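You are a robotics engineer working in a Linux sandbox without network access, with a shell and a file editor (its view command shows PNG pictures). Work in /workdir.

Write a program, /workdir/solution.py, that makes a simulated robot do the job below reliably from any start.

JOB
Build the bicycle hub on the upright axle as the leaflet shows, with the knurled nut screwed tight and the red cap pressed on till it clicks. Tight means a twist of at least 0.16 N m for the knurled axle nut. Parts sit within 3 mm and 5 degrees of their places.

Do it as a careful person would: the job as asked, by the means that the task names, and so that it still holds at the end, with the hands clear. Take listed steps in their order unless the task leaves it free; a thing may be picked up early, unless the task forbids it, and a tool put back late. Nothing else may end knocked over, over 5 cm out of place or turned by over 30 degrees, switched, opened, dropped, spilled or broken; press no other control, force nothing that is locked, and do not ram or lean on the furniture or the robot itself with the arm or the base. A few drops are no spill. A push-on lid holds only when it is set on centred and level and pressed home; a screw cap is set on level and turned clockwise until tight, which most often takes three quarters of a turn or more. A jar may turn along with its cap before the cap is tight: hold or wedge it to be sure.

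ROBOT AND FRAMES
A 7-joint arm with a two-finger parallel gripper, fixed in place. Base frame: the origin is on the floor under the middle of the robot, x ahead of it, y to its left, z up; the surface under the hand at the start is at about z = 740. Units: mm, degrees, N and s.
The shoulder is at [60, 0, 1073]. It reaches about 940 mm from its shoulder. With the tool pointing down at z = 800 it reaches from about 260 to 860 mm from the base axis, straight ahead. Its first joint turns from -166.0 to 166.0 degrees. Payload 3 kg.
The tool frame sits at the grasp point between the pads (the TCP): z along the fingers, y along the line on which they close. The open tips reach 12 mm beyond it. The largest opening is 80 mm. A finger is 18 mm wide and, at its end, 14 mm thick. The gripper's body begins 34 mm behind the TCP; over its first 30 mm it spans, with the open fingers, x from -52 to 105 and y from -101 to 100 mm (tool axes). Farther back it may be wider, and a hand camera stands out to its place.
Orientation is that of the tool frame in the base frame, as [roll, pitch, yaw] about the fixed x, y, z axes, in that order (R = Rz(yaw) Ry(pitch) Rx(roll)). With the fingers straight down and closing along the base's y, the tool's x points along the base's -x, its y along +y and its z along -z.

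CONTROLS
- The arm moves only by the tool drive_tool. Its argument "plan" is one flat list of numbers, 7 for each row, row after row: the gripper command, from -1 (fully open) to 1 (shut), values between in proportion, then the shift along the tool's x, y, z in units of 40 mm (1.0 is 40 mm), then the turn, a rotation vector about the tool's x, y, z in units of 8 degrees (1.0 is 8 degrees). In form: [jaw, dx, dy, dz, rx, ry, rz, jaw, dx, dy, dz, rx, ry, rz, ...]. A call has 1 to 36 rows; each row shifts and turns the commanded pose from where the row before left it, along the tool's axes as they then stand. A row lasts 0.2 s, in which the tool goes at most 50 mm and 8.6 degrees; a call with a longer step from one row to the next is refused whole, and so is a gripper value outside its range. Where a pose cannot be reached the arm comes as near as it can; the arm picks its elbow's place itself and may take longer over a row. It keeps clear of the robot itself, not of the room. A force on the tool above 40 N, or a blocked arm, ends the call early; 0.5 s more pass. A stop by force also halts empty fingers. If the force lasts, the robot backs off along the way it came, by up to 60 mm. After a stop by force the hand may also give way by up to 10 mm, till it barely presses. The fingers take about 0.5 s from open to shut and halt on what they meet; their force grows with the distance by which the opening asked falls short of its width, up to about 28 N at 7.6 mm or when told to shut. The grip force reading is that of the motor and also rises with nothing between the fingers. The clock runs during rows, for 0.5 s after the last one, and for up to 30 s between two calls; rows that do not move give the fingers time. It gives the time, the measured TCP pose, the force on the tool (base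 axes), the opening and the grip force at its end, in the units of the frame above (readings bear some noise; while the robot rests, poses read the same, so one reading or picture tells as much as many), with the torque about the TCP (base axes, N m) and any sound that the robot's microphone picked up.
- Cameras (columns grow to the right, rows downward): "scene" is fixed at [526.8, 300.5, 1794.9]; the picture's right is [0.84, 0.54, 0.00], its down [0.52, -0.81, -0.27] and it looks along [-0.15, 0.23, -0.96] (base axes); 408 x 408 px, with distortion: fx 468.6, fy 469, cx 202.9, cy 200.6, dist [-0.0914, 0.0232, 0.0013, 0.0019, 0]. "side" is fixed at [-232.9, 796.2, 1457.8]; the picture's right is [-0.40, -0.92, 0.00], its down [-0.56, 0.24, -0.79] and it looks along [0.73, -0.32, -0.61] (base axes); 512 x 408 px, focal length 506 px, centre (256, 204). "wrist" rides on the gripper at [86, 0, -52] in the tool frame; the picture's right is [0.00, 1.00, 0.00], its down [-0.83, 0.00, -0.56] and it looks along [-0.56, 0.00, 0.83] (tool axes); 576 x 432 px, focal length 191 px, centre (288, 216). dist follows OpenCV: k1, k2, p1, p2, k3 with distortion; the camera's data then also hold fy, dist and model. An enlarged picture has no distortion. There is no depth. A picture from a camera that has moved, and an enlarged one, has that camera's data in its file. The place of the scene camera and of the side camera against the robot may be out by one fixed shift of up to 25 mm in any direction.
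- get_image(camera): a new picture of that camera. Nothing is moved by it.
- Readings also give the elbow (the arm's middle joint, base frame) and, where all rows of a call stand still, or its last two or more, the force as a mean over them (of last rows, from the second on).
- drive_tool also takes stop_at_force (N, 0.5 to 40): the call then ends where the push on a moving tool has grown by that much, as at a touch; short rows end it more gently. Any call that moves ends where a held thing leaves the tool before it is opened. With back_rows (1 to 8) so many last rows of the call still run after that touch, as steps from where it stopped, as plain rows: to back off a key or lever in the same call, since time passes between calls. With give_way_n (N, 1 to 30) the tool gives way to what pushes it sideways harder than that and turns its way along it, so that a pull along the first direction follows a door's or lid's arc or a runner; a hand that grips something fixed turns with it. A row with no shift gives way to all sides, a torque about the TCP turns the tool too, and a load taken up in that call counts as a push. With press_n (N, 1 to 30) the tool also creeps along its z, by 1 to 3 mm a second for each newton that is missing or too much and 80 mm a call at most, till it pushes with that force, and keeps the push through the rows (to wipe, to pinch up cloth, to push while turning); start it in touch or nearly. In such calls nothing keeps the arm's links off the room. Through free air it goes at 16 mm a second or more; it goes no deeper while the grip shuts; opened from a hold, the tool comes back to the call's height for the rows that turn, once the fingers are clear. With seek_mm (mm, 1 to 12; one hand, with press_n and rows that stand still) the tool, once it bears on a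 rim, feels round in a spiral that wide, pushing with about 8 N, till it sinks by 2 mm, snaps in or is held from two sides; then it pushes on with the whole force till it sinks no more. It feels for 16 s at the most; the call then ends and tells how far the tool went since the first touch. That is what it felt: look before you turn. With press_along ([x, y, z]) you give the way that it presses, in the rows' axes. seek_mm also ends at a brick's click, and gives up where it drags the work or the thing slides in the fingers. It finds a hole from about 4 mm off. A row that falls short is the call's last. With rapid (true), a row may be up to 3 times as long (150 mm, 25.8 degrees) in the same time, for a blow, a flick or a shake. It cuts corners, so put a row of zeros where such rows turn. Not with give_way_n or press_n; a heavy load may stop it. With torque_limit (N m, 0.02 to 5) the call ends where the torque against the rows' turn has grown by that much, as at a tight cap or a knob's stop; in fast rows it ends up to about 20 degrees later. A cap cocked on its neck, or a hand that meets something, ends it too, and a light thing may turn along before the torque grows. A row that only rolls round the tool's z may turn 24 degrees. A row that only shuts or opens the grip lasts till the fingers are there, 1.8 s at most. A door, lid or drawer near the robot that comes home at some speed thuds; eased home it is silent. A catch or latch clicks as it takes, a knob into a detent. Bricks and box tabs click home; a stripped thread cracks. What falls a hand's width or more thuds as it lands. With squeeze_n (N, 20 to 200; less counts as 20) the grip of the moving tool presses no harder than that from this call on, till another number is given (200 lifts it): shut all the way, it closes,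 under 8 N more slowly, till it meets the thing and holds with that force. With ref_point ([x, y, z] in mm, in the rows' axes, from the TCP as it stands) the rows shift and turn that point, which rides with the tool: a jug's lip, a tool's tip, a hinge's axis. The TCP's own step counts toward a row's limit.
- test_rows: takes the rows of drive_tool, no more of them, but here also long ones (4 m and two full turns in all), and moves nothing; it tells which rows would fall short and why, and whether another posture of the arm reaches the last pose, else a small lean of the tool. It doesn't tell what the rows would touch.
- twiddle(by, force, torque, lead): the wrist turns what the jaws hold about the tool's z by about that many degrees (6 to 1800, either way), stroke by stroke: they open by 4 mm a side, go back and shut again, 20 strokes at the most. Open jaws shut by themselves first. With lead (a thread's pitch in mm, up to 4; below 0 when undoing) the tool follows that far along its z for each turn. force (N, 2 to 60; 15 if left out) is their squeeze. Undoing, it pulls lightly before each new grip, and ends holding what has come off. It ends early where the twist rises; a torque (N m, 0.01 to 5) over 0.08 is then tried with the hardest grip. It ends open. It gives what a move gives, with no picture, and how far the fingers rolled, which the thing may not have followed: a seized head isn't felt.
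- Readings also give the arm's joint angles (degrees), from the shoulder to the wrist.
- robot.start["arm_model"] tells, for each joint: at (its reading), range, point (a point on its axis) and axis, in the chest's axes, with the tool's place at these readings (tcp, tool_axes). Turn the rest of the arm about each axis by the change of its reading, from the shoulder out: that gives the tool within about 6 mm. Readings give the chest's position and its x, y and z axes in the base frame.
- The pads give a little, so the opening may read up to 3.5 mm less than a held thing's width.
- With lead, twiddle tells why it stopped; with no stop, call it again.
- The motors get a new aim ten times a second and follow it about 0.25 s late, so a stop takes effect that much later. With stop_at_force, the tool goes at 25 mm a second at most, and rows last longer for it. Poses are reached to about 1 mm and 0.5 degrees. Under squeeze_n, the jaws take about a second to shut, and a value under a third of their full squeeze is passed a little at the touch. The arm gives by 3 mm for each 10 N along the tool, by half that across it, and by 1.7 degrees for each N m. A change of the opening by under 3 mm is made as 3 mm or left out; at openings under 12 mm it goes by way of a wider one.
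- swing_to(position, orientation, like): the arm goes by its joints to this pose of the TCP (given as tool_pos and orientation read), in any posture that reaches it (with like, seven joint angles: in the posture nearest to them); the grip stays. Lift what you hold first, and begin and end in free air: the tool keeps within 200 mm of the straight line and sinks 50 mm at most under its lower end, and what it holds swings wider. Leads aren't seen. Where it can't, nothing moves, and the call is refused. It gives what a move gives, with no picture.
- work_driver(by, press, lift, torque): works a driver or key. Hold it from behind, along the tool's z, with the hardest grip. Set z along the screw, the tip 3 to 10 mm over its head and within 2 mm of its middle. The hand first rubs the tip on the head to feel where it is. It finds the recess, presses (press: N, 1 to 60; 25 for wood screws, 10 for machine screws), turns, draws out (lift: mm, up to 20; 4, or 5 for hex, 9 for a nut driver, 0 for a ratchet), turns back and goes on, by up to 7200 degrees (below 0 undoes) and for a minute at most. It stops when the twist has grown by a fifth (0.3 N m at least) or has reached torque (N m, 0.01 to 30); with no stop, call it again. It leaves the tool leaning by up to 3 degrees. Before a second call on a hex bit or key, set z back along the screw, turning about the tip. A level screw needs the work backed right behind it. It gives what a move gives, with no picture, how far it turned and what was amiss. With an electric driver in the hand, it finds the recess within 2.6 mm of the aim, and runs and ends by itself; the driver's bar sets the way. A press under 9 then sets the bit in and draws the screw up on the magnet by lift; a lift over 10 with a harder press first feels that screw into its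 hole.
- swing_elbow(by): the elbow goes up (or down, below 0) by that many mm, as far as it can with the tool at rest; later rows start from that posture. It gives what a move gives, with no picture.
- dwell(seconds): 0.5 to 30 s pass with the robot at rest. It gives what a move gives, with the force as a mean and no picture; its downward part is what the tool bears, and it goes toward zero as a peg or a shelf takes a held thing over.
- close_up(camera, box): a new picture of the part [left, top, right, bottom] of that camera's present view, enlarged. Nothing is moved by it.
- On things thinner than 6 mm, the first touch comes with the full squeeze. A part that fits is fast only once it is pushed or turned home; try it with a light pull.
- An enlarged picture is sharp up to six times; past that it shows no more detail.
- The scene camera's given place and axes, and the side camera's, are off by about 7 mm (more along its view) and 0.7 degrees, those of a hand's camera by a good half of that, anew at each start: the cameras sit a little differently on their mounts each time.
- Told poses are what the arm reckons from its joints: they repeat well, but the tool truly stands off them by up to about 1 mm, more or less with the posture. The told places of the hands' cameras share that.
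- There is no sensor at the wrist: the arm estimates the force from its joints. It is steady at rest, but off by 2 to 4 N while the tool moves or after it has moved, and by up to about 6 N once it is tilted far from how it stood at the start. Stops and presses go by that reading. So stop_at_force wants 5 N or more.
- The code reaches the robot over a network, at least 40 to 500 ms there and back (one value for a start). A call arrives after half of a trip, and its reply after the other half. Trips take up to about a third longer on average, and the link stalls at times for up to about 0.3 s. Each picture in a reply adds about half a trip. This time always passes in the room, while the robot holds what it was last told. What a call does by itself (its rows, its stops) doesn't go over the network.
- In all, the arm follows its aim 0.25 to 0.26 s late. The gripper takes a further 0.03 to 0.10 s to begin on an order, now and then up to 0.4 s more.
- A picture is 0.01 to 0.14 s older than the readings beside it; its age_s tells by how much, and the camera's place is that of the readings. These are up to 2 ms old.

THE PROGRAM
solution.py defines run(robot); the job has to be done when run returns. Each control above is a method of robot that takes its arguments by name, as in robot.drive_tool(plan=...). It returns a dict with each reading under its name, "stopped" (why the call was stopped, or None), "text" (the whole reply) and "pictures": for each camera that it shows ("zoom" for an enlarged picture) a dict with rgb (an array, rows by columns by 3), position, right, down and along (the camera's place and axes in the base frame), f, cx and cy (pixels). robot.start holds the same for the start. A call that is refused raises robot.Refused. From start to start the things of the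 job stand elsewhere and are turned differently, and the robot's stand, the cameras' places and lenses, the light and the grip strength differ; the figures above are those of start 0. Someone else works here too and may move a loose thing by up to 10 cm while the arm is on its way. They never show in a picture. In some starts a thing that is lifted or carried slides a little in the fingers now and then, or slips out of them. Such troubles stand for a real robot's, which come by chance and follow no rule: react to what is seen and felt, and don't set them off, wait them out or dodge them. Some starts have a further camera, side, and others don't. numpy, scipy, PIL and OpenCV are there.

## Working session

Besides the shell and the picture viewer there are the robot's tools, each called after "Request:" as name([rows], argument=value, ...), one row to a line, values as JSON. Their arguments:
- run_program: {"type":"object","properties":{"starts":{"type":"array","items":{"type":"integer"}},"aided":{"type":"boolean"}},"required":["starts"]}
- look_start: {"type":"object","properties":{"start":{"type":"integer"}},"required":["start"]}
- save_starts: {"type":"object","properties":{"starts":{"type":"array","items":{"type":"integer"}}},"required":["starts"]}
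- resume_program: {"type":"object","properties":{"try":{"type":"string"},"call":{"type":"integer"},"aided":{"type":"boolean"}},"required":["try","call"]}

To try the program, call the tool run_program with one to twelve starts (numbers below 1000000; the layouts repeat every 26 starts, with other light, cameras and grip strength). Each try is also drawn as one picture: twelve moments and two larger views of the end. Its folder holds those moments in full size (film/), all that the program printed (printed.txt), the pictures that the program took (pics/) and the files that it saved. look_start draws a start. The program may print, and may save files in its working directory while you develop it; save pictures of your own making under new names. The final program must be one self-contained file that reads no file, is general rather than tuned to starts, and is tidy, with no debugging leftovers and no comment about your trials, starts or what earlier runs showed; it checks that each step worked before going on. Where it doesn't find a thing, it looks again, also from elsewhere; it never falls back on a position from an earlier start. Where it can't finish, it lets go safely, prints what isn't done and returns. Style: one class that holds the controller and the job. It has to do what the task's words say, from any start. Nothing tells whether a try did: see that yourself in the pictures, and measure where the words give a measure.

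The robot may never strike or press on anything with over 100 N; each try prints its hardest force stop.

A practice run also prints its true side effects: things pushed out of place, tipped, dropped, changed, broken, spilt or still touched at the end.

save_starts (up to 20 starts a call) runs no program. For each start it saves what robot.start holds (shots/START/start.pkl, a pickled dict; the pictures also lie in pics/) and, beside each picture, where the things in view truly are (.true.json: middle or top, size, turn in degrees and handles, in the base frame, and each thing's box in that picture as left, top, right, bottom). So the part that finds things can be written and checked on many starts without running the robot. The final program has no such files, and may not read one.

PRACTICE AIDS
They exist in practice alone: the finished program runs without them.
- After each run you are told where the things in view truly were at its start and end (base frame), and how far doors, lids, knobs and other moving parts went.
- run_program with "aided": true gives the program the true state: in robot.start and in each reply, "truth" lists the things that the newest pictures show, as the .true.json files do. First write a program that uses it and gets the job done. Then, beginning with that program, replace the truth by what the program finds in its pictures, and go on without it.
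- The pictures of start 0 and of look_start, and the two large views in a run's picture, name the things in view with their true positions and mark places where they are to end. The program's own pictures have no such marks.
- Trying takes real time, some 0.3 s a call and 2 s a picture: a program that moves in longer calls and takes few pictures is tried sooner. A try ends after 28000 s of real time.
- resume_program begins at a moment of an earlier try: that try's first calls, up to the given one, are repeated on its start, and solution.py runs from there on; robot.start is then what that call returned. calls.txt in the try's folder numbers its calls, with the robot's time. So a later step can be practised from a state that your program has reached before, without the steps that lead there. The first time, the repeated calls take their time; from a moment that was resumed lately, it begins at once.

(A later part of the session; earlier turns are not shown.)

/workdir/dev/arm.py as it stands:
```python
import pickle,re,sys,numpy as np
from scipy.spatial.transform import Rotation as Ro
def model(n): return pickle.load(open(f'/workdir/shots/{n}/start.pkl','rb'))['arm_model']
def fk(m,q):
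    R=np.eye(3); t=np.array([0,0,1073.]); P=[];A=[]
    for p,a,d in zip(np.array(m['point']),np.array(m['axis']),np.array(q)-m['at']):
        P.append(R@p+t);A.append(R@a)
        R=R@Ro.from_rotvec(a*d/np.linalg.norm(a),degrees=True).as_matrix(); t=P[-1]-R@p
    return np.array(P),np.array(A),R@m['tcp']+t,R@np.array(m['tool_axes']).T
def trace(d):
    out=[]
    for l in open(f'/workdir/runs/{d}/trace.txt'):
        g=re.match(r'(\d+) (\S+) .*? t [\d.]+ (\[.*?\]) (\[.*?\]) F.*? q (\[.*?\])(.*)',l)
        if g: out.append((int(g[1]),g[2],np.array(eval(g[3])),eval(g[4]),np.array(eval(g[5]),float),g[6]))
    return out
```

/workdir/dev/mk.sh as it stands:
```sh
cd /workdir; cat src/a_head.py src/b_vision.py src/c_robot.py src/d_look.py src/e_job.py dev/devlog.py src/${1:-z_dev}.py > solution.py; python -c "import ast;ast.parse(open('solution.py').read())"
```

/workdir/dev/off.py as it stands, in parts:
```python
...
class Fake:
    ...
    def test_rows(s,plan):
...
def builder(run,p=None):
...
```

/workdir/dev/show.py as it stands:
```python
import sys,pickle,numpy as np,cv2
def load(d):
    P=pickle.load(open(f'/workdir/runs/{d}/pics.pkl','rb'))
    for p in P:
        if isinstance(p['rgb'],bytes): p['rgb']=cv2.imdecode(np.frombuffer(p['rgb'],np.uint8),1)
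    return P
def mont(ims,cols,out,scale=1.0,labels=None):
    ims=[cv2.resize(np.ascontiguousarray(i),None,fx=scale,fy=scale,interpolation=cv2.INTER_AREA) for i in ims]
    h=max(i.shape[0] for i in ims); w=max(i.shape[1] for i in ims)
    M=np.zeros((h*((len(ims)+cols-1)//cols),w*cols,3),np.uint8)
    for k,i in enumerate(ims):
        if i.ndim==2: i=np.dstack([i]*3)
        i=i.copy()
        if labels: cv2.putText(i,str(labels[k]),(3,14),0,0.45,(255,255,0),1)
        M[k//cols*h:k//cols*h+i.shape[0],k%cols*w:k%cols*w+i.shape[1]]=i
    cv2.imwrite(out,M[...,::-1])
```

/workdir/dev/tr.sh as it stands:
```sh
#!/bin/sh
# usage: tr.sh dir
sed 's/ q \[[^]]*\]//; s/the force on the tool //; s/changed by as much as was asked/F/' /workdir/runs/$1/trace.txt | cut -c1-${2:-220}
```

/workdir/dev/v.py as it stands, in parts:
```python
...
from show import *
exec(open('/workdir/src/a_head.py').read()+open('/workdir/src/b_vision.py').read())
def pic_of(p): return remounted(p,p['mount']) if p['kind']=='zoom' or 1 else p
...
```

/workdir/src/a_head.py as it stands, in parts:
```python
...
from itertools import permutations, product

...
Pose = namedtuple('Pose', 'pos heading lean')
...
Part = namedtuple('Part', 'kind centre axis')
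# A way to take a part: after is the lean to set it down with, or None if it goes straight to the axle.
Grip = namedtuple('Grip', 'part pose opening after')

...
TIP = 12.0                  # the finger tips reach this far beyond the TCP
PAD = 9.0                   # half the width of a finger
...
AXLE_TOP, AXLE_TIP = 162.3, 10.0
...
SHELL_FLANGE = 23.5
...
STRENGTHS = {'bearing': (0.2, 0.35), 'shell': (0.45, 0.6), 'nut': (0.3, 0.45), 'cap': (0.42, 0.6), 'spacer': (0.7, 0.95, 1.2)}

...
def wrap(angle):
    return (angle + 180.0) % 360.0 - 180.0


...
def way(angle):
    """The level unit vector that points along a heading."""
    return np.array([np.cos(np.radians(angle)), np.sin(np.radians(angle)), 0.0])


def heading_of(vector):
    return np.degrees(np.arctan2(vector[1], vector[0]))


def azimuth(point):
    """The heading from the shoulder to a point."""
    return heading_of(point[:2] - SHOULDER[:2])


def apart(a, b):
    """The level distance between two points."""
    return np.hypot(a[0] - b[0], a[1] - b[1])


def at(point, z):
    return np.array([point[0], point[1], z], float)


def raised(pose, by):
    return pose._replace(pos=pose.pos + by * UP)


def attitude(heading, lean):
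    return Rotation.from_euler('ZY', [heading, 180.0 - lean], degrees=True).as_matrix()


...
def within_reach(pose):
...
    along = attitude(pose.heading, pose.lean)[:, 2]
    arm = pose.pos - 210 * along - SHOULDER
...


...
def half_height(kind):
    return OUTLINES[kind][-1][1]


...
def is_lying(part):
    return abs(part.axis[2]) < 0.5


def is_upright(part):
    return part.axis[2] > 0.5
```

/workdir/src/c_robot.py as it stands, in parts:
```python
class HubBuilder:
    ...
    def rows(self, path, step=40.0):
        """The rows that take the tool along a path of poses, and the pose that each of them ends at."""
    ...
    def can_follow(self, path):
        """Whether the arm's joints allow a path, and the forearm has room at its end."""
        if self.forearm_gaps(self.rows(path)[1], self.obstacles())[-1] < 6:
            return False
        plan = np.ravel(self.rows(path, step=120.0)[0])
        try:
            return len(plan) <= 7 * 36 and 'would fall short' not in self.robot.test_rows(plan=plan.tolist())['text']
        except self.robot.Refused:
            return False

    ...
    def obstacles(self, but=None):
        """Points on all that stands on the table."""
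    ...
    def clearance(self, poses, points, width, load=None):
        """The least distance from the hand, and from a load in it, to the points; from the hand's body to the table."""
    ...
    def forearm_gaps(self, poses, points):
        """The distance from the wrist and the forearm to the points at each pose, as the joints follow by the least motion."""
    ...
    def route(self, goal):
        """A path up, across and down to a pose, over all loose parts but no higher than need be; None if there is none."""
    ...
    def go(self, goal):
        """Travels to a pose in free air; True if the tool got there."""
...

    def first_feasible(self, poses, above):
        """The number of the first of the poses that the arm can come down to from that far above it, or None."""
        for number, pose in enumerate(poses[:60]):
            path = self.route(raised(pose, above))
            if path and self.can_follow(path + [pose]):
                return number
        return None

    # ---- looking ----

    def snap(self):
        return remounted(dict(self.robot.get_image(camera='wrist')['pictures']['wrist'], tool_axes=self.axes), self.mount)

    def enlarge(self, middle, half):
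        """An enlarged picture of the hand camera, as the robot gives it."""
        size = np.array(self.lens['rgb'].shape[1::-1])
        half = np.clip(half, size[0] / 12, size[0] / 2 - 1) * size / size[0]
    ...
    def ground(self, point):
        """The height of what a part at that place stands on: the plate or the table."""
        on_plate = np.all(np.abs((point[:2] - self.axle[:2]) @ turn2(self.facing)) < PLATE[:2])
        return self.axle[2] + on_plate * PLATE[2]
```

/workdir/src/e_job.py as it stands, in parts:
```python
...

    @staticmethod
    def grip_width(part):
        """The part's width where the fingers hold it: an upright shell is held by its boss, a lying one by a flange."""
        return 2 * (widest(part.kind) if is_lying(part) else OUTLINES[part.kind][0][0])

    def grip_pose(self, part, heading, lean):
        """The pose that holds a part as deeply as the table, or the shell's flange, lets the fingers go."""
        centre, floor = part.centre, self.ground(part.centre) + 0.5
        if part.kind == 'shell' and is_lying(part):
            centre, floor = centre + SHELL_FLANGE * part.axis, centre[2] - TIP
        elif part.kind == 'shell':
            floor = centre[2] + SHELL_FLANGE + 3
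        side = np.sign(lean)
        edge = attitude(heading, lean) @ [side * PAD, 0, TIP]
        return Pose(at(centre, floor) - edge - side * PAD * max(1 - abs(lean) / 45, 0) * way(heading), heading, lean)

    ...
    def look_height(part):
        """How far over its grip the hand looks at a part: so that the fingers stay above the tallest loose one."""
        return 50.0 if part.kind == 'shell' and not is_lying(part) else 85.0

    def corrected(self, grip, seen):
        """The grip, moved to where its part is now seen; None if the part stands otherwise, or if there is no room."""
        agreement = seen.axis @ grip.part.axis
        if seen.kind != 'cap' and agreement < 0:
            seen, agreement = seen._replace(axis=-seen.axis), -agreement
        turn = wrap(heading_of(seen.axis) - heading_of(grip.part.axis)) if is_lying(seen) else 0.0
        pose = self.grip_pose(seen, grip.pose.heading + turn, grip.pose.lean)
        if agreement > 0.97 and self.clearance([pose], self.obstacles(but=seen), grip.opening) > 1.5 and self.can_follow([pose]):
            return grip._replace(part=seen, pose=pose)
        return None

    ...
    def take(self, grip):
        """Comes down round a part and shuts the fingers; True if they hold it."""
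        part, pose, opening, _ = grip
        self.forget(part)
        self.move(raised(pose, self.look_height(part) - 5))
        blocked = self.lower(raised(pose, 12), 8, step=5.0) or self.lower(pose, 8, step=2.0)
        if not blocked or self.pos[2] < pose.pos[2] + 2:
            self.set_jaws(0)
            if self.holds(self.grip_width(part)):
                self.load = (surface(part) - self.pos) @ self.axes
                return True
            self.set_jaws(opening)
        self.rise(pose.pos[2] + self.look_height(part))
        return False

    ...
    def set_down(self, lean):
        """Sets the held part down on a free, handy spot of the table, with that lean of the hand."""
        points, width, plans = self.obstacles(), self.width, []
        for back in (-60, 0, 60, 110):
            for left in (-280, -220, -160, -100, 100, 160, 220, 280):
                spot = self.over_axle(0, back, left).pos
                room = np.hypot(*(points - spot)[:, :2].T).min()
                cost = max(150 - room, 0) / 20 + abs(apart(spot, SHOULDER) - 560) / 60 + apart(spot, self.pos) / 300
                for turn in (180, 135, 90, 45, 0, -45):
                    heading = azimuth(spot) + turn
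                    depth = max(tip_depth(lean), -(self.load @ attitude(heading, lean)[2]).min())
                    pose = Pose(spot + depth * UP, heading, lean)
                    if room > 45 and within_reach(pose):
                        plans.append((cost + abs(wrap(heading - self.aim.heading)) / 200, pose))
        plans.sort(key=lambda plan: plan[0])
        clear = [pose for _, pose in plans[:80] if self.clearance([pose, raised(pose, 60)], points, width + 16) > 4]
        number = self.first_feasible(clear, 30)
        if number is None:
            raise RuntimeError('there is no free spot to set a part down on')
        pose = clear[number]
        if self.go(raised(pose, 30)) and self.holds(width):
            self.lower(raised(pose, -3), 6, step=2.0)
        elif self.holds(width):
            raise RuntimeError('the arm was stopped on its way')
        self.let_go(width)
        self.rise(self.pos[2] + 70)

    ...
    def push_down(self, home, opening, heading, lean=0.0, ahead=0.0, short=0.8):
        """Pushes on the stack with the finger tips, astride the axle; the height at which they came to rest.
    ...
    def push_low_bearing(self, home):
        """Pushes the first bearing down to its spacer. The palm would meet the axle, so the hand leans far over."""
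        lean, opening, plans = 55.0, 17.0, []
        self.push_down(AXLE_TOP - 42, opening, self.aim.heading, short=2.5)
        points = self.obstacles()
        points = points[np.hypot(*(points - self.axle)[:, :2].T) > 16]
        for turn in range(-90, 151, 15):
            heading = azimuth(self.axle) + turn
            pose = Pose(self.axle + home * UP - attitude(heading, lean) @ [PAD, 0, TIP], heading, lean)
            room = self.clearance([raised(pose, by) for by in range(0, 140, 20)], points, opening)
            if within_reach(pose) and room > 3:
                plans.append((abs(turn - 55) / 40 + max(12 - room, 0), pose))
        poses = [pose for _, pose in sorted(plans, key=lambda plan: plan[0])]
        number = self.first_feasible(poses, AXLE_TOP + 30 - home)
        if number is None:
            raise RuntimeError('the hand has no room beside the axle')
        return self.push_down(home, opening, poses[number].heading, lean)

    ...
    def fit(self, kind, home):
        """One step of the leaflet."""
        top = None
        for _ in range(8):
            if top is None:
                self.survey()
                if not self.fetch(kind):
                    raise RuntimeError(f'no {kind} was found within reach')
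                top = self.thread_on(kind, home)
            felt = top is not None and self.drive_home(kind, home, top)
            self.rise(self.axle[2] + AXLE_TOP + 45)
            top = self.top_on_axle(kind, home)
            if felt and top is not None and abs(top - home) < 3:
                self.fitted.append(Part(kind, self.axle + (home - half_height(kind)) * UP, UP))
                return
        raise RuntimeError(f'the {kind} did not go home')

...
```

```bash
cd /workdir && sh dev/tr.sh 019_start16 200 | grep -v "close_up\|get_image\|top_on\|tops" | awk '/STEP nut/{f=1} f' | head -42; sh dev/tr.sh 019_start4 260 | grep -B4 -A4 "\[10, 5\]" | cut -c1-260
```

```text
    # STEP nut
213 go<survey 8  t 404.9 [609.8, -20.6, 1110.6] [-180, 0, -180] F [0, 1, 1] w 79.8  
    # seen cap [795.5 -77.4 747.2] [0. 0. 1.] 0.2
    # seen nut [845.3 -63.2 745.7] [0. 0. 1.] 0.2
220 can_follow<first_feasible<plan_grip test_rows every row is in reach
    # grip nut [845. -63. 746.] [0. 0. 1.] 15 0 None
221 set_jaws<fetch 4  t 412.1 [609.9, -20.5, 1110.4] [-180, 0, -180] F [0, 2, 1] w 44.7  
222 go<fetch 13  t 415.6 [844.9, -62.1, 836.6] [180, 0, -169] F [0, 2, 0] w 44.7  
    # seen nut [845.6 -63.1 745.7] [0. 0. 1.] 0.19
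    # seen bearing [795.8 -77.1 743.7] [0. 0. 1.] 0.26
    # seen nut [845.4 -63.1 745.7] [0. 0. 1.] 0.09
225 can_follow<corrected<fetch test_rows every row is in reach
226 take<fetch 2  t 418.6 [845.8, -62.8, 831.9] [180, 0, -170] F [0, 1, 0] w 44.7  
227 lower<take<fetch 16 [8] t 422.6 [845.3, -63.2, 765.0] [180, 0, -170] F [0, 2, 2] w 44.7  
228 lower<take<fetch 9 [8] t 425.3 [845.5, -62.5, 753.3] [180, 0, -170] F [-2, 1, 2] w 44.7  
229 set_jaws<take<fetch 4  t 427.1 [845.5, -62.5, 753.4] [180, 0, -169] F [-2, 1, 2] w 26.5  
      truth knurled axle nut [845.0, -64.0, 746.0] yaw 69.0 tilt 0
230 go<thread_on 11  t 428.9 [845.3, -62.7, 884.7] [180, 0, -169] F [0, 0, 2] w 0.0 stopped in row 4: the held thing left the tool 
      truth knurled axle nut [848.0, -58.0, 746.0] yaw 72.0 tilt 0
231 set_jaws<let_go<thread_on 4  t 430.9 [845.3, -62.7, 884.6] [180, 0, -169] F [0, 0, 2] w 42.0  
232 rise 4  t 432.5 [845.5, -63.0, 946.8] [180, 0, -169] F [0, 1, 1] w 42.0  
240 go<survey 11  t 449.4 [609.3, -19.8, 1109.8] [180, 0, 180] F [-1, 0, 0] w 80.0  
    # seen nut [848.1 -57.2 745.7] [0. 0. 1.] 0.17
    # seen cap [795.8 -77.6 747.2] [0. 0. 1.] 0.2
247 can_follow<first_feasible<plan_grip test_rows every row is in reach
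    # grip nut [848. -57. 746.] [0. 0. 1.] 15 0 None
248 set_jaws<fetch 4  t 456.6 [609.4, -19.8, 1109.6] [180, 0, 180] F [-1, 0, 0] w 44.9  
249 go<fetch 13  t 460.1 [848.6, -57.9, 836.6] [180, 0, -169] F [0, 1, 2] w 44.9  
    # seen nut [847.7 -57.1 745.7] [0. 0. 1.] 0.16
    # seen cap [795.4 -77.2 747.2] [0. 0. 1.] 0.23
    # seen nut [847.7 -57.1 745.7] [0. 0. 1.] 0.08
252 can_follow<corrected<fetch test_rows every row is in reach
253 take<fetch 2  t 463.2 [847.7, -57.0, 832.0] [180, 0, -169] F [0, 0, 2] w 44.9  
254 lower<take<fetch 16 [8] t 467.3 [847.9, -56.8, 765.2] [-180, 0, -169] F [-2, 2, 2] w 44.9  
255 lower<take<fetch 9 [8] t 469.9 [847.7, -57.5, 752.9] [-180, 0, -169] F [-2, 2, 1] w 44.9  
256 set_jaws<take<fetch 4  t 471.8 [847.7, -57.5, 753.0] [-180, 0, -169] F [-2, 2, 1] w 26.5  
257 go<thread_on 11  t 473.6 [847.6, -56.9, 875.8] [-180, 0, -169] F [0, 1, 0] w 0.0 stopped in row 4: the held thing left the tool 
      truth knurled axle nut [867.0, -48.0, 746.0] yaw 71.0 tilt 0
258 set_jaws<let_go<thread_on 4  t 475.5 [847.5, -56.8, 875.6] [-180, 0, -169] F [0, 1, 0] w 42.6  
259 rise 4  t 477.2 [847.8, -56.9, 947.4] [-180, 0, -169] F [1, 1, -1] w 42.6  
267 go<survey 11  t 494.1 [610.1, -20.4, 1109.9] [180, 0, 180] F [0, 2, 1] w 79.6  
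    # seen nut [866.9 -47.3 745.7] [0. 0. 1.] 0.16
250 thread_on 3  t 475.0 [664.0, 282.6, 922.6] [-180, 0, -155] F [-2, -1, 1] w 18.2  
      truth axle spacer [666.0, 284.0, 917.0] yaw 74.0 tilt 0
251 lower<thread_on 12 [6] t 478.1 [664.2, 283.1, 912.3] [-180, 0, -155] F [-1, -1, 1] w 18.2 stopped in row 11: F 
      truth axle spacer [666.0, 284.0, 907.0] yaw 74.0 tilt 0
252 thread_on 2 [10, 5] t 483.1 [663.2, 282.0, 874.5] [-180, 0, -155] F [0, -1, 3] w 18.2 stopped in row 2: it sank and bears again, or is held from two sides ['the tool went since the first touch: [-0.9, -1.1, -37.8]']
      truth axle spacer [665.0, 283.0, 869.0] yaw 75.0 tilt 3
      truth sealed bearing [665.0, 283.0, 858.0] yaw 19.0 tilt 1
253 lower<thread_on 3 [7] t 484.4 [663.3, 282.1, 874.5] [180, 0, -155] F [0, -1, 1] w 18.2 stopped in row 2: F 
254 set_jaws<let_go<thread_on 4  t 486.3 [663.3, 282.1, 874.5] [180, 0, -155] F [0, -1, 1] w 34.3  
--
283 thread_on 3  t 534.0 [664.5, 282.7, 922.2] [-180, 0, -155] F [-1, 0, -1] w 26.6  
      truth knurled axle nut [666.0, 283.0, 916.0] yaw -93.0 tilt 0
284 lower<thread_on 12 [6] t 537.1 [664.7, 282.9, 911.9] [-180, 0, -155] F [-1, 1, -1] w 26.6 stopped in row 11: F 
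      truth knurled axle nut [666.0, 283.0, 906.0] yaw -93.0 tilt 0
285 thread_on 2 [10, 5] t 555.2 [664.1, 282.6, 898.1] [-180, 0, -156] F [-2, -1, 6] w 26.6  ['the tool went since the first touch: [0.0, -0.1, 0.0]']
      truth knurled axle nut [665.0, 283.0, 892.0] yaw -96.0 tilt 0
286 lower<thread_on 5 [7] t 556.8 [664.1, 282.6, 898.1] [-180, 0, -155] F [-2, 0, 2] w 26.6 stopped in row 3: F 
287 set_jaws<let_go<thread_on 4  t 558.6 [663.6, 283.1, 898.1] [180, 0, -155] F [0, -1, 1] w 42.7  
288 rise<drive_home 3  t 560.1 [663.2, 283.2, 946.3] [180, 0, -155] F [0, 0, -1] w 42.7  
--
326 thread_on 3  t 792.4 [664.7, 282.7, 923.2] [-180, 0, -117] F [-1, -1, 1] w 17.8  
      truth axle end cap [665.0, 283.0, 918.0] yaw -58.0 tilt 0
327 lower<thread_on 12 [6] t 795.5 [664.6, 282.6, 912.4] [-180, 0, -117] F [0, 0, 1] w 17.8 stopped in row 11: F 
      truth axle end cap [665.0, 283.0, 907.0] yaw -58.0 tilt 0
328 thread_on 2 [10, 5] t 801.6 [664.6, 282.1, 906.2] [-180, 0, -117] F [-2, 0, 0] w 17.8 stopped in row 2: it sank and bears again, or is held from two sides ['the tool went since the first touch: [-0.2, -0.5, 0.1]']
      truth axle end cap [665.0, 283.0, 901.0] yaw -58.0 tilt 1
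329 lower<thread_on 3 [7] t 803.0 [664.8, 282.4, 906.2] [180, 0, -117] F [-1, 1, 1] w 17.8 stopped in row 3: F 
      truth axle end cap [665.0, 283.0, 901.0] yaw -58.0 tilt 0
330 set_jaws<let_go<thread_on 4  t 804.7 [664.8, 282.4, 906.2] [180, 0, -117] F [-1, 1, 0] w 33.9  
```

```bash
cd /workdir && python - <<'E'
s=open('src/c_robot.py').read()
a=s.index("    def first_feasible"); b=s.index("    # ---- looking")
s=s[:a]+'''    def can_descend(self, pose, above):
        """Whether the arm can get to that far above a pose and come down to it."""
        if self.forearm_gaps(self.rows([pose], step=200.0)[1][::-3][::-1], self.obstacles())[-1] < 0:
            return False
        path = self.route(raised(pose, above))
        return path is not None and self.can_follow(path + [pose])

'''+s[b:]
s=s.replace("self.obstacles())[-1] < 6","self.obstacles())[-1] < 4")
open('src/c_robot.py','w').write(s)

s=open('src/e_job.py').read()
a=s.index("    def grip_pose"); b=s.index("    @staticmethod\n    def look_height")
s=s[:a]+'''    def grip_pose(self, part, heading, lean, off=(0.0, 0.0)):
        """The pose that holds a part as deeply as the table, or the shell's flange, lets the fingers go.

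        off moves it along the heading and up, to get round what is in the way.
        """
        centre, floor = part.centre, self.ground(part.centre) + 0.5
        if part.kind == 'shell' and is_lying(part):
            centre, floor = centre + SHELL_FLANGE * part.axis, centre[2] - TIP
        elif part.kind == 'shell':
            floor = centre[2] + SHELL_FLANGE + 3
        side = np.sign(lean)
        edge = attitude(heading, lean) @ [side * PAD, 0, TIP]
        ahead = off[0] - side * PAD * max(1 - abs(lean) / 45, 0)
        return Pose(at(centre, floor + off[1]) - edge + ahead * way(heading), heading, lean)

    @staticmethod
    def ways_to_take(part):
        """Yields (cost, part, heading, lean, off, lean to set it down with, or None to carry it to the axle).

        Taking a part with one lean and setting it down with another tips it over; with the same lean, it only moves.
        """
        forward, backward = ((30, -55), (-45, 45)) if part.kind == 'shell' else ((22, -48), (-45, 24))
        exact, high = (0.0, 0.0), half_height(part.kind) / 2 if part.kind != 'shell' else 0.0
        moves = [(5 + abs(lean) / 10 + 4 * (off != exact), lean, off, lean)
                 for lean in (0, 4, 8, 12, 18, 25, -4, -8, -15, -22, -29, -36, -44, -52) for off in (exact, (5, high), (-5, high))]
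        if is_lying(part):
            for axis in (part.axis,) if part.kind == 'cap' else (part.axis, -part.axis):
                end, heading = part._replace(axis=axis), heading_of(axis)
                yield 0, end, heading + 180, forward[0], exact, forward[1]
                yield 1, end, heading, backward[0], exact, backward[1]
                for (cost, *rest), turn in product(moves, (0, 180, 15, 195, -15, 165)):
                    yield cost + (turn % 180 > 0) * 3, end, heading + turn, *rest
            return
        ways = [(0, 0, exact, None)] if is_upright(part) else [(0, forward[0], exact, forward[1]), (1, backward[0], exact, backward[1])]
        for (cost, *rest), turn in product(ways + moves, np.arange(-105, 226, 7.5)):
            yield cost + abs(turn) / 150, part, azimuth(part.centre) + turn, *rest

    def grips(self, part, shunned):
        """Yields the ways to take a part for which the hand has room, the best first; those like a shunned pose come late."""
        near = [pose.heading for pose in shunned if apart(pose.pos, part.centre) < 40]
        ways = [(cost + 3 * sum(abs(wrap(heading - other)) < 30 for other in near), end, heading, *rest)
                for cost, end, heading, *rest in self.ways_to_take(part)]
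        points, ready = self.obstacles(but=part), []
        points = points[np.hypot(*(points - part.centre)[:, :2].T) < 330]
        for number, (cost, end, heading, lean, off, after) in enumerate(sorted(ways, key=lambda option: option[0])):
            while ready and ready[0][0] <= cost:
                yield heappop(ready)[2]
            pose = self.grip_pose(end, heading, lean, off)
            if not within_reach(pose) or self.clearance([pose], points, self.grip_width(part) + 6) < 2.5:
                continue
            for spare in (18, 6):
                opening = self.grip_width(part) + spare
                room = self.clearance([raised(pose, by) for by in range(0, 160, 20)], points, opening)
                if room > 2.5:
                    heappush(ready, (cost + (spare < 18) + max(14 - room, 0) / 5, number, Grip(end, pose, off, opening, after)))
                    break
        yield from (grip for _, _, grip in sorted(ready))

    def plan_grip(self, kind, shunned):
        """The best grip on a known part of that kind, or None. Parts near the axle go first, while there is room."""
        def rank(part):
            return sum(apart(part.centre, pose.pos) < 40 for pose in shunned) // 2, apart(part.centre, self.axle)

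        for part in sorted((part for part in self.loose if part.kind == kind), key=rank):
            for grip in self.grips(part, shunned):
                if self.can_descend(grip.pose, self.look_height(part)):
                    return grip
        return None

'''+s[b:]
s=s.replace("grip.pose.heading + turn, grip.pose.lean)","grip.pose.heading + turn, grip.pose.lean, grip.off)").replace("part, pose, opening, _ = grip","part, pose, _, opening, _ = grip")
s=s.replace('''        plans.sort(key=lambda plan: plan[0])
        clear = [pose for _, pose in plans[:80] if self.clearance([pose, raised(pose, 60)], points, width + 16) > 4]
        number = self.first_feasible(clear, 30)
        if number is None:
            raise RuntimeError('there is no free spot to set a part down on')
        pose = clear[number]
''','''        for _, pose in sorted(plans, key=lambda plan: plan[0]):
            if self.clearance([pose, raised(pose, 60)], points, width + 16) > 4 and self.can_descend(pose, 30):
                break
        else:
            raise RuntimeError('there is no free spot to set a part down on')
''').replace('''        poses = [pose for _, pose in sorted(plans, key=lambda plan: plan[0])]
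        number = self.first_feasible(poses, AXLE_TOP + 30 - home)
        if number is None:
            raise RuntimeError('the hand has no room beside the axle')
        return self.push_down(home, opening, poses[number].heading, lean)''','''        for _, pose in sorted(plans, key=lambda plan: plan[0]):
            if self.can_descend(pose, AXLE_TOP + 30 - home):
                return self.push_down(home, opening, pose.heading, lean)
        raise RuntimeError('the hand has no room beside the axle')''')
s=s.replace("abs(top - home) < 3:","top < home + 3:")
open('src/e_job.py','w').write(s)
s=open('src/a_head.py').read()
s=s.replace("'part pose opening after'","'part pose off opening after'").replace("from itertools","from heapq import heappop, heappush\nfrom itertools").replace("(0.7, 0.95, 1.2)","(0.7, 0.95, 1.2, 1.45)")
open('src/a_head.py','w').write(s)
E
cat > dev/t_plan.py <<'E'
exec(open('/workdir/dev/off.py').read())
import time
for run in sys.argv[1:]:
    b,P=builder(run); st=[p for p in P if 'survey' in p['who']][-1]
    T=[p for p in P if 'survey' in p['who'] and p['n']>st['n']-40 and p['n']<st['n']-20][-1]
    b,_=builder(run,T); b.loose=[Part(*x) for x in st['loose']]
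    kind=STEPS[len(b.fitted)][0]; t0=time.time(); g=b.plan_grip(kind,[])
    print(run,kind,[p.centre.round() for p in b.loose if p.kind==kind],g and (round(wrap(g.pose.heading-azimuth(g.pose.pos))),g.pose.lean,g.off,g.after),round(time.time()-t0,1))
    if g is None:
        part=[p for p in b.loose if p.kind==kind][0]
        for g in list(b.grips(part,[]))[:14]:
            path=b.route(raised(g.pose,85))
            print(round(wrap(g.pose.heading-azimuth(g.pose.pos))),g.pose.lean,g.off,path and (b.forearm_gaps(b.rows(path+[g.pose])[1],b.obstacles())[-1].round(),b.robot.test_rows(np.ravel(b.rows(path+[g.pose],120)[0])),len(b.rows(path+[g.pose],120)[0])))
E
python dev/t_plan.py 019_start0 019_start16; grep -c "test_rows" runs/019_start0/trace.txt; grep test_rows runs/019_start0/trace.txt | tail -3
```

```text
7
93 can_follow<first_feasible<push_low_bearing test_rows every row is in reach
119 can_follow<first_feasible<plan_grip test_rows every row is in reach
124 can_follow<corrected<fetch test_rows every row is in reachTraceback (most recent call last):
  File "/workdir/dev/t_plan.py", line 5, in <module>
    T=[p for p in P if 'survey' in p['who'] and p['n']>st['n']-40 and p['n']<st['n']-20][-1]
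      ~~~~~~~~~~~~~~~~~~~~~~~~~~~~~~~~~~~~~~~~~~~~~~~~~~~~~~~~~~~~~~~~~~~~~~~~~~~~~~~~~~^^^^
IndexError: list index out of range
```

```bash
cd /workdir && ls src dev && wc -l src/*.py && cat src/a_head.py
```

```text
dev:
a.png
arm.py
b.png
ba.py
base.py
cal.pkl
cams.py
core.py
devlog.py
exp.py
lib.py
ls.py
m_scene0.png
m_scene1.png
m_scene2.png
m_side0.png
m_side1.png
m_side2.png
m_wrist0.png
m_wrist1.png
m_wrist2.png
mk.sh
mont.py
off.py
show.py
sum.sh
t2.py
t_parts.py
t_plan.py
tip0.png
tip13.png
tip2.png
tip5.png
tip6.png
tip7.png
tr.sh
v.py
vis1.py
vis2.py
vis3.py

src:
a_head.py
b_vision.py
c_robot.py
d_look.py
e_job.py
x_exp.py
z_collect.py
z_dev.py
z_tip.py
  171 src/a_head.py
  275 src/b_vision.py
  298 src/c_robot.py
   85 src/d_look.py
  316 src/e_job.py
   26 src/x_exp.py
   18 src/z_collect.py
    7 src/z_dev.py
   38 src/z_tip.py
 1234 total
"""Builds the bicycle hub on the upright axle.

The hand camera is calibrated on the four washers of the axle holder, which also gives the axle's
place. Each part is found by its colour, measured from close by, stood upright if it is not,
threaded on the axle and driven home. Touch and sight check every step.

Units are mm, degrees and N. Heights in the tables below count from the table top.
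"""
from collections import Counter, namedtuple
from heapq import heappop, heappush
from itertools import permutations, product

import cv2
import numpy as np
from scipy.optimize import least_squares
from scipy.spatial import cKDTree
from scipy.spatial.transform import Rotation

# A hand pose: heading is the way the hand camera faces, lean tips the fingers that way.
Pose = namedtuple('Pose', 'pos heading lean')
# A part: axis points to the end that belongs on top.
Part = namedtuple('Part', 'kind centre axis')
# A way to take a part: after is the lean to set it down with, or None if it goes straight to the axle.
Grip = namedtuple('Grip', 'part pose off opening after')

UP = np.array([0.0, 0.0, 1.0])
SHOULDER = np.array([60.0, 0.0, 1073.0])
TABLE = 740.0
TIP = 12.0                  # the finger tips reach this far beyond the TCP
PAD = 9.0                   # half the width of a finger
# The wrist and the forearm as balls: how far each lies along the wrist's bending axis, and back toward the elbow.
FOREARM = np.array([(0, 0), (40, 0), (80, 0), (80, 50), (75, 100), (60, 150), (30, 200), (0, 250), (0, 320)])
FOREARM_RADIUS = 54.0

# The axle holder.
PLATE = np.array([45.0, 65.0, 10.0])
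BOLTS = np.array([[-31, -51], [-31, 51], [31, 51], [31, -51]], float)
WASHER_RADIUS, WASHER_TOP = 7.0, 11.3
AXLE_TOP, AXLE_TIP = 162.3, 10.0
AXLE = [(25, 10), (25, 22), (14, 22), (14, 35), (6, 35), (6, 150), (5, 150), (5, 165)]

# The parts' outlines as (radius, height over the middle), from the bottom up.
OUTLINES = {
    'spacer': [(9, -6.5), (9, 6.5)],
    'bearing': [(13.5, -4), (13.5, 4)],
    'shell': [(18, -36), (18, -25), (26, -25), (26, -22), (15, -18), (15, 18), (26, 22), (26, 25), (18, 25), (18, 36)],
    'nut': [(13.5, -6), (13.5, 6)],
    'cap': [(9.5, -7.5), (9.5, 6), (8, 7.5)],
}
SHELL_FLANGE = 23.5
SEAL = [(12, 4)]            # of a bearing only the seal has a colour

# The parts' hues against the table's colour, and the strengths of colour at which to outline them.
# The spacer is black and goes by its darkness.
HUES = {'bearing': (-57, 10), 'shell': (95, 165), 'nut': (-105, -57), 'cap': (-17, 20), 'spacer': (-180, 180)}
STRENGTHS = {'bearing': (0.2, 0.35), 'shell': (0.45, 0.6), 'nut': (0.3, 0.45), 'cap': (0.42, 0.6), 'spacer': (0.7, 0.95, 1.2, 1.45)}

# The leaflet's steps: the part, and the height of its top once it is home.
STEPS = [('spacer', 48), ('bearing', 56), ('shell', 121), ('bearing', 122), ('spacer', 135), ('nut', 148), ('cap', 167.5)]
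NUT_TWIST, NUT_PITCH = 0.2, 1.75
HARDEST_PUSH = 33.0

# Where the hand looks over the table from: (height, back, left) from the axle, and its turn.
VIEWPOINTS = [(370, 110, 0, 0), (370, 110, 170, -20), (370, 110, -170, 20), (330, 60, 200, -70), (330, 60, -200, 70), (400, 280, 0, 0)]

# The leaflet leans back on its stand.
LEAFLET_WIDTH, LEAFLET_DEPTH, LEAFLET_HEIGHT = 420.0, 150.0, 262.0
# Its darkest print as (left, right) from its middle, (bottom, top) as shares of its height, and darkness.
LEAFLET_PRINT = [(52, 151, 0.05, 0.27, 1.0), (-130, -75, 0.06, 0.14, 0.8), (-114, -94, 0.14, 0.28, 0.8), (-198, -26, 0.92, 0.98, 0.4),
                 (-188, -130, 0.64, 0.72, 0.8), (-106, 70, 0.61, 0.67, 0.3), (120, 172, 0.64, 0.70, 0.3)]


# ---- geometry ----

def wrap(angle):
    return (angle + 180.0) % 360.0 - 180.0


def turn2(angle):
    c, s = np.cos(np.radians(angle)), np.sin(np.radians(angle))
    return np.array([[c, -s], [s, c]])


def way(angle):
    """The level unit vector that points along a heading."""
    return np.array([np.cos(np.radians(angle)), np.sin(np.radians(angle)), 0.0])


def heading_of(vector):
    return np.degrees(np.arctan2(vector[1], vector[0]))


def azimuth(point):
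    """The heading from the shoulder to a point."""
    return heading_of(point[:2] - SHOULDER[:2])


def apart(a, b):
    """The level distance between two points."""
    return np.hypot(a[0] - b[0], a[1] - b[1])


def at(point, z):
    return np.array([point[0], point[1], z], float)


def raised(pose, by):
    return pose._replace(pos=pose.pos + by * UP)


def attitude(heading, lean):
    return Rotation.from_euler('ZY', [heading, 180.0 - lean], degrees=True).as_matrix()


def tip_depth(lean):
    """How far the lowest edge of the fingers lies under the TCP."""
    return TIP * np.cos(np.radians(lean)) + PAD * abs(np.sin(np.radians(lean)))


def within_reach(pose):
    """Whether the arm's wrist stays short of full stretch."""
    along = attitude(pose.heading, pose.lean)[:, 2]
    arm = pose.pos - 210 * along - SHOULDER
    return np.hypot(arm @ along, np.linalg.norm(np.cross(arm, along)) - 88) < 716


def arm_at(model, angles):
    """Points on the arm's joints, the joints' axes, and the tool's place and axes, at these joint angles."""
    turn, shift, points, axes = np.eye(3), SHOULDER[2] * UP, [], []
    for point, axis, change in zip(model['point'], model['axis'], np.radians(angles - model['at'])):
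        points.append(turn @ point + shift)
        axes.append(turn @ axis)
        turn = turn @ cv2.Rodrigues(change * np.array(axis))[0]
        shift = points[-1] - turn @ point
    return np.array(points), np.array(axes), turn @ model['tcp'] + shift, turn @ np.transpose(model['tool_axes'])


def circle(centre, radius, axis=UP, count=60):
    """Points round a circle, and their outward directions."""
    across = np.cross(axis, [0.6, 0.8, 0.3])
    across /= np.linalg.norm(across)
    angle = np.linspace(0, 2 * np.pi, count, endpoint=False)[:, None]
    outward = np.cos(angle) * across + np.sin(angle) * np.cross(axis, across)
    return centre + radius * outward, outward


def turned_surface(outline, centre, axis=UP):
    """Points, about 6 mm apart, on the surface that an outline sweeps round an axis."""
    rings = [ring for a, b in zip(outline, outline[1:]) for ring in np.linspace(a, b, 2 + int(apart(a, b) / 6))]
    return np.concatenate([circle(centre + height * axis, radius, axis, int(radius) + 5)[0] for radius, height in rings])


def surface(part):
    return turned_surface(OUTLINES[part.kind], part.centre, part.axis)


def half_height(kind):
    return OUTLINES[kind][-1][1]


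def widest(kind):
    return max(radius for radius, _ in OUTLINES[kind])


def is_lying(part):
    return abs(part.axis[2]) < 0.5


def is_upright(part):
    return part.axis[2] > 0.5
```

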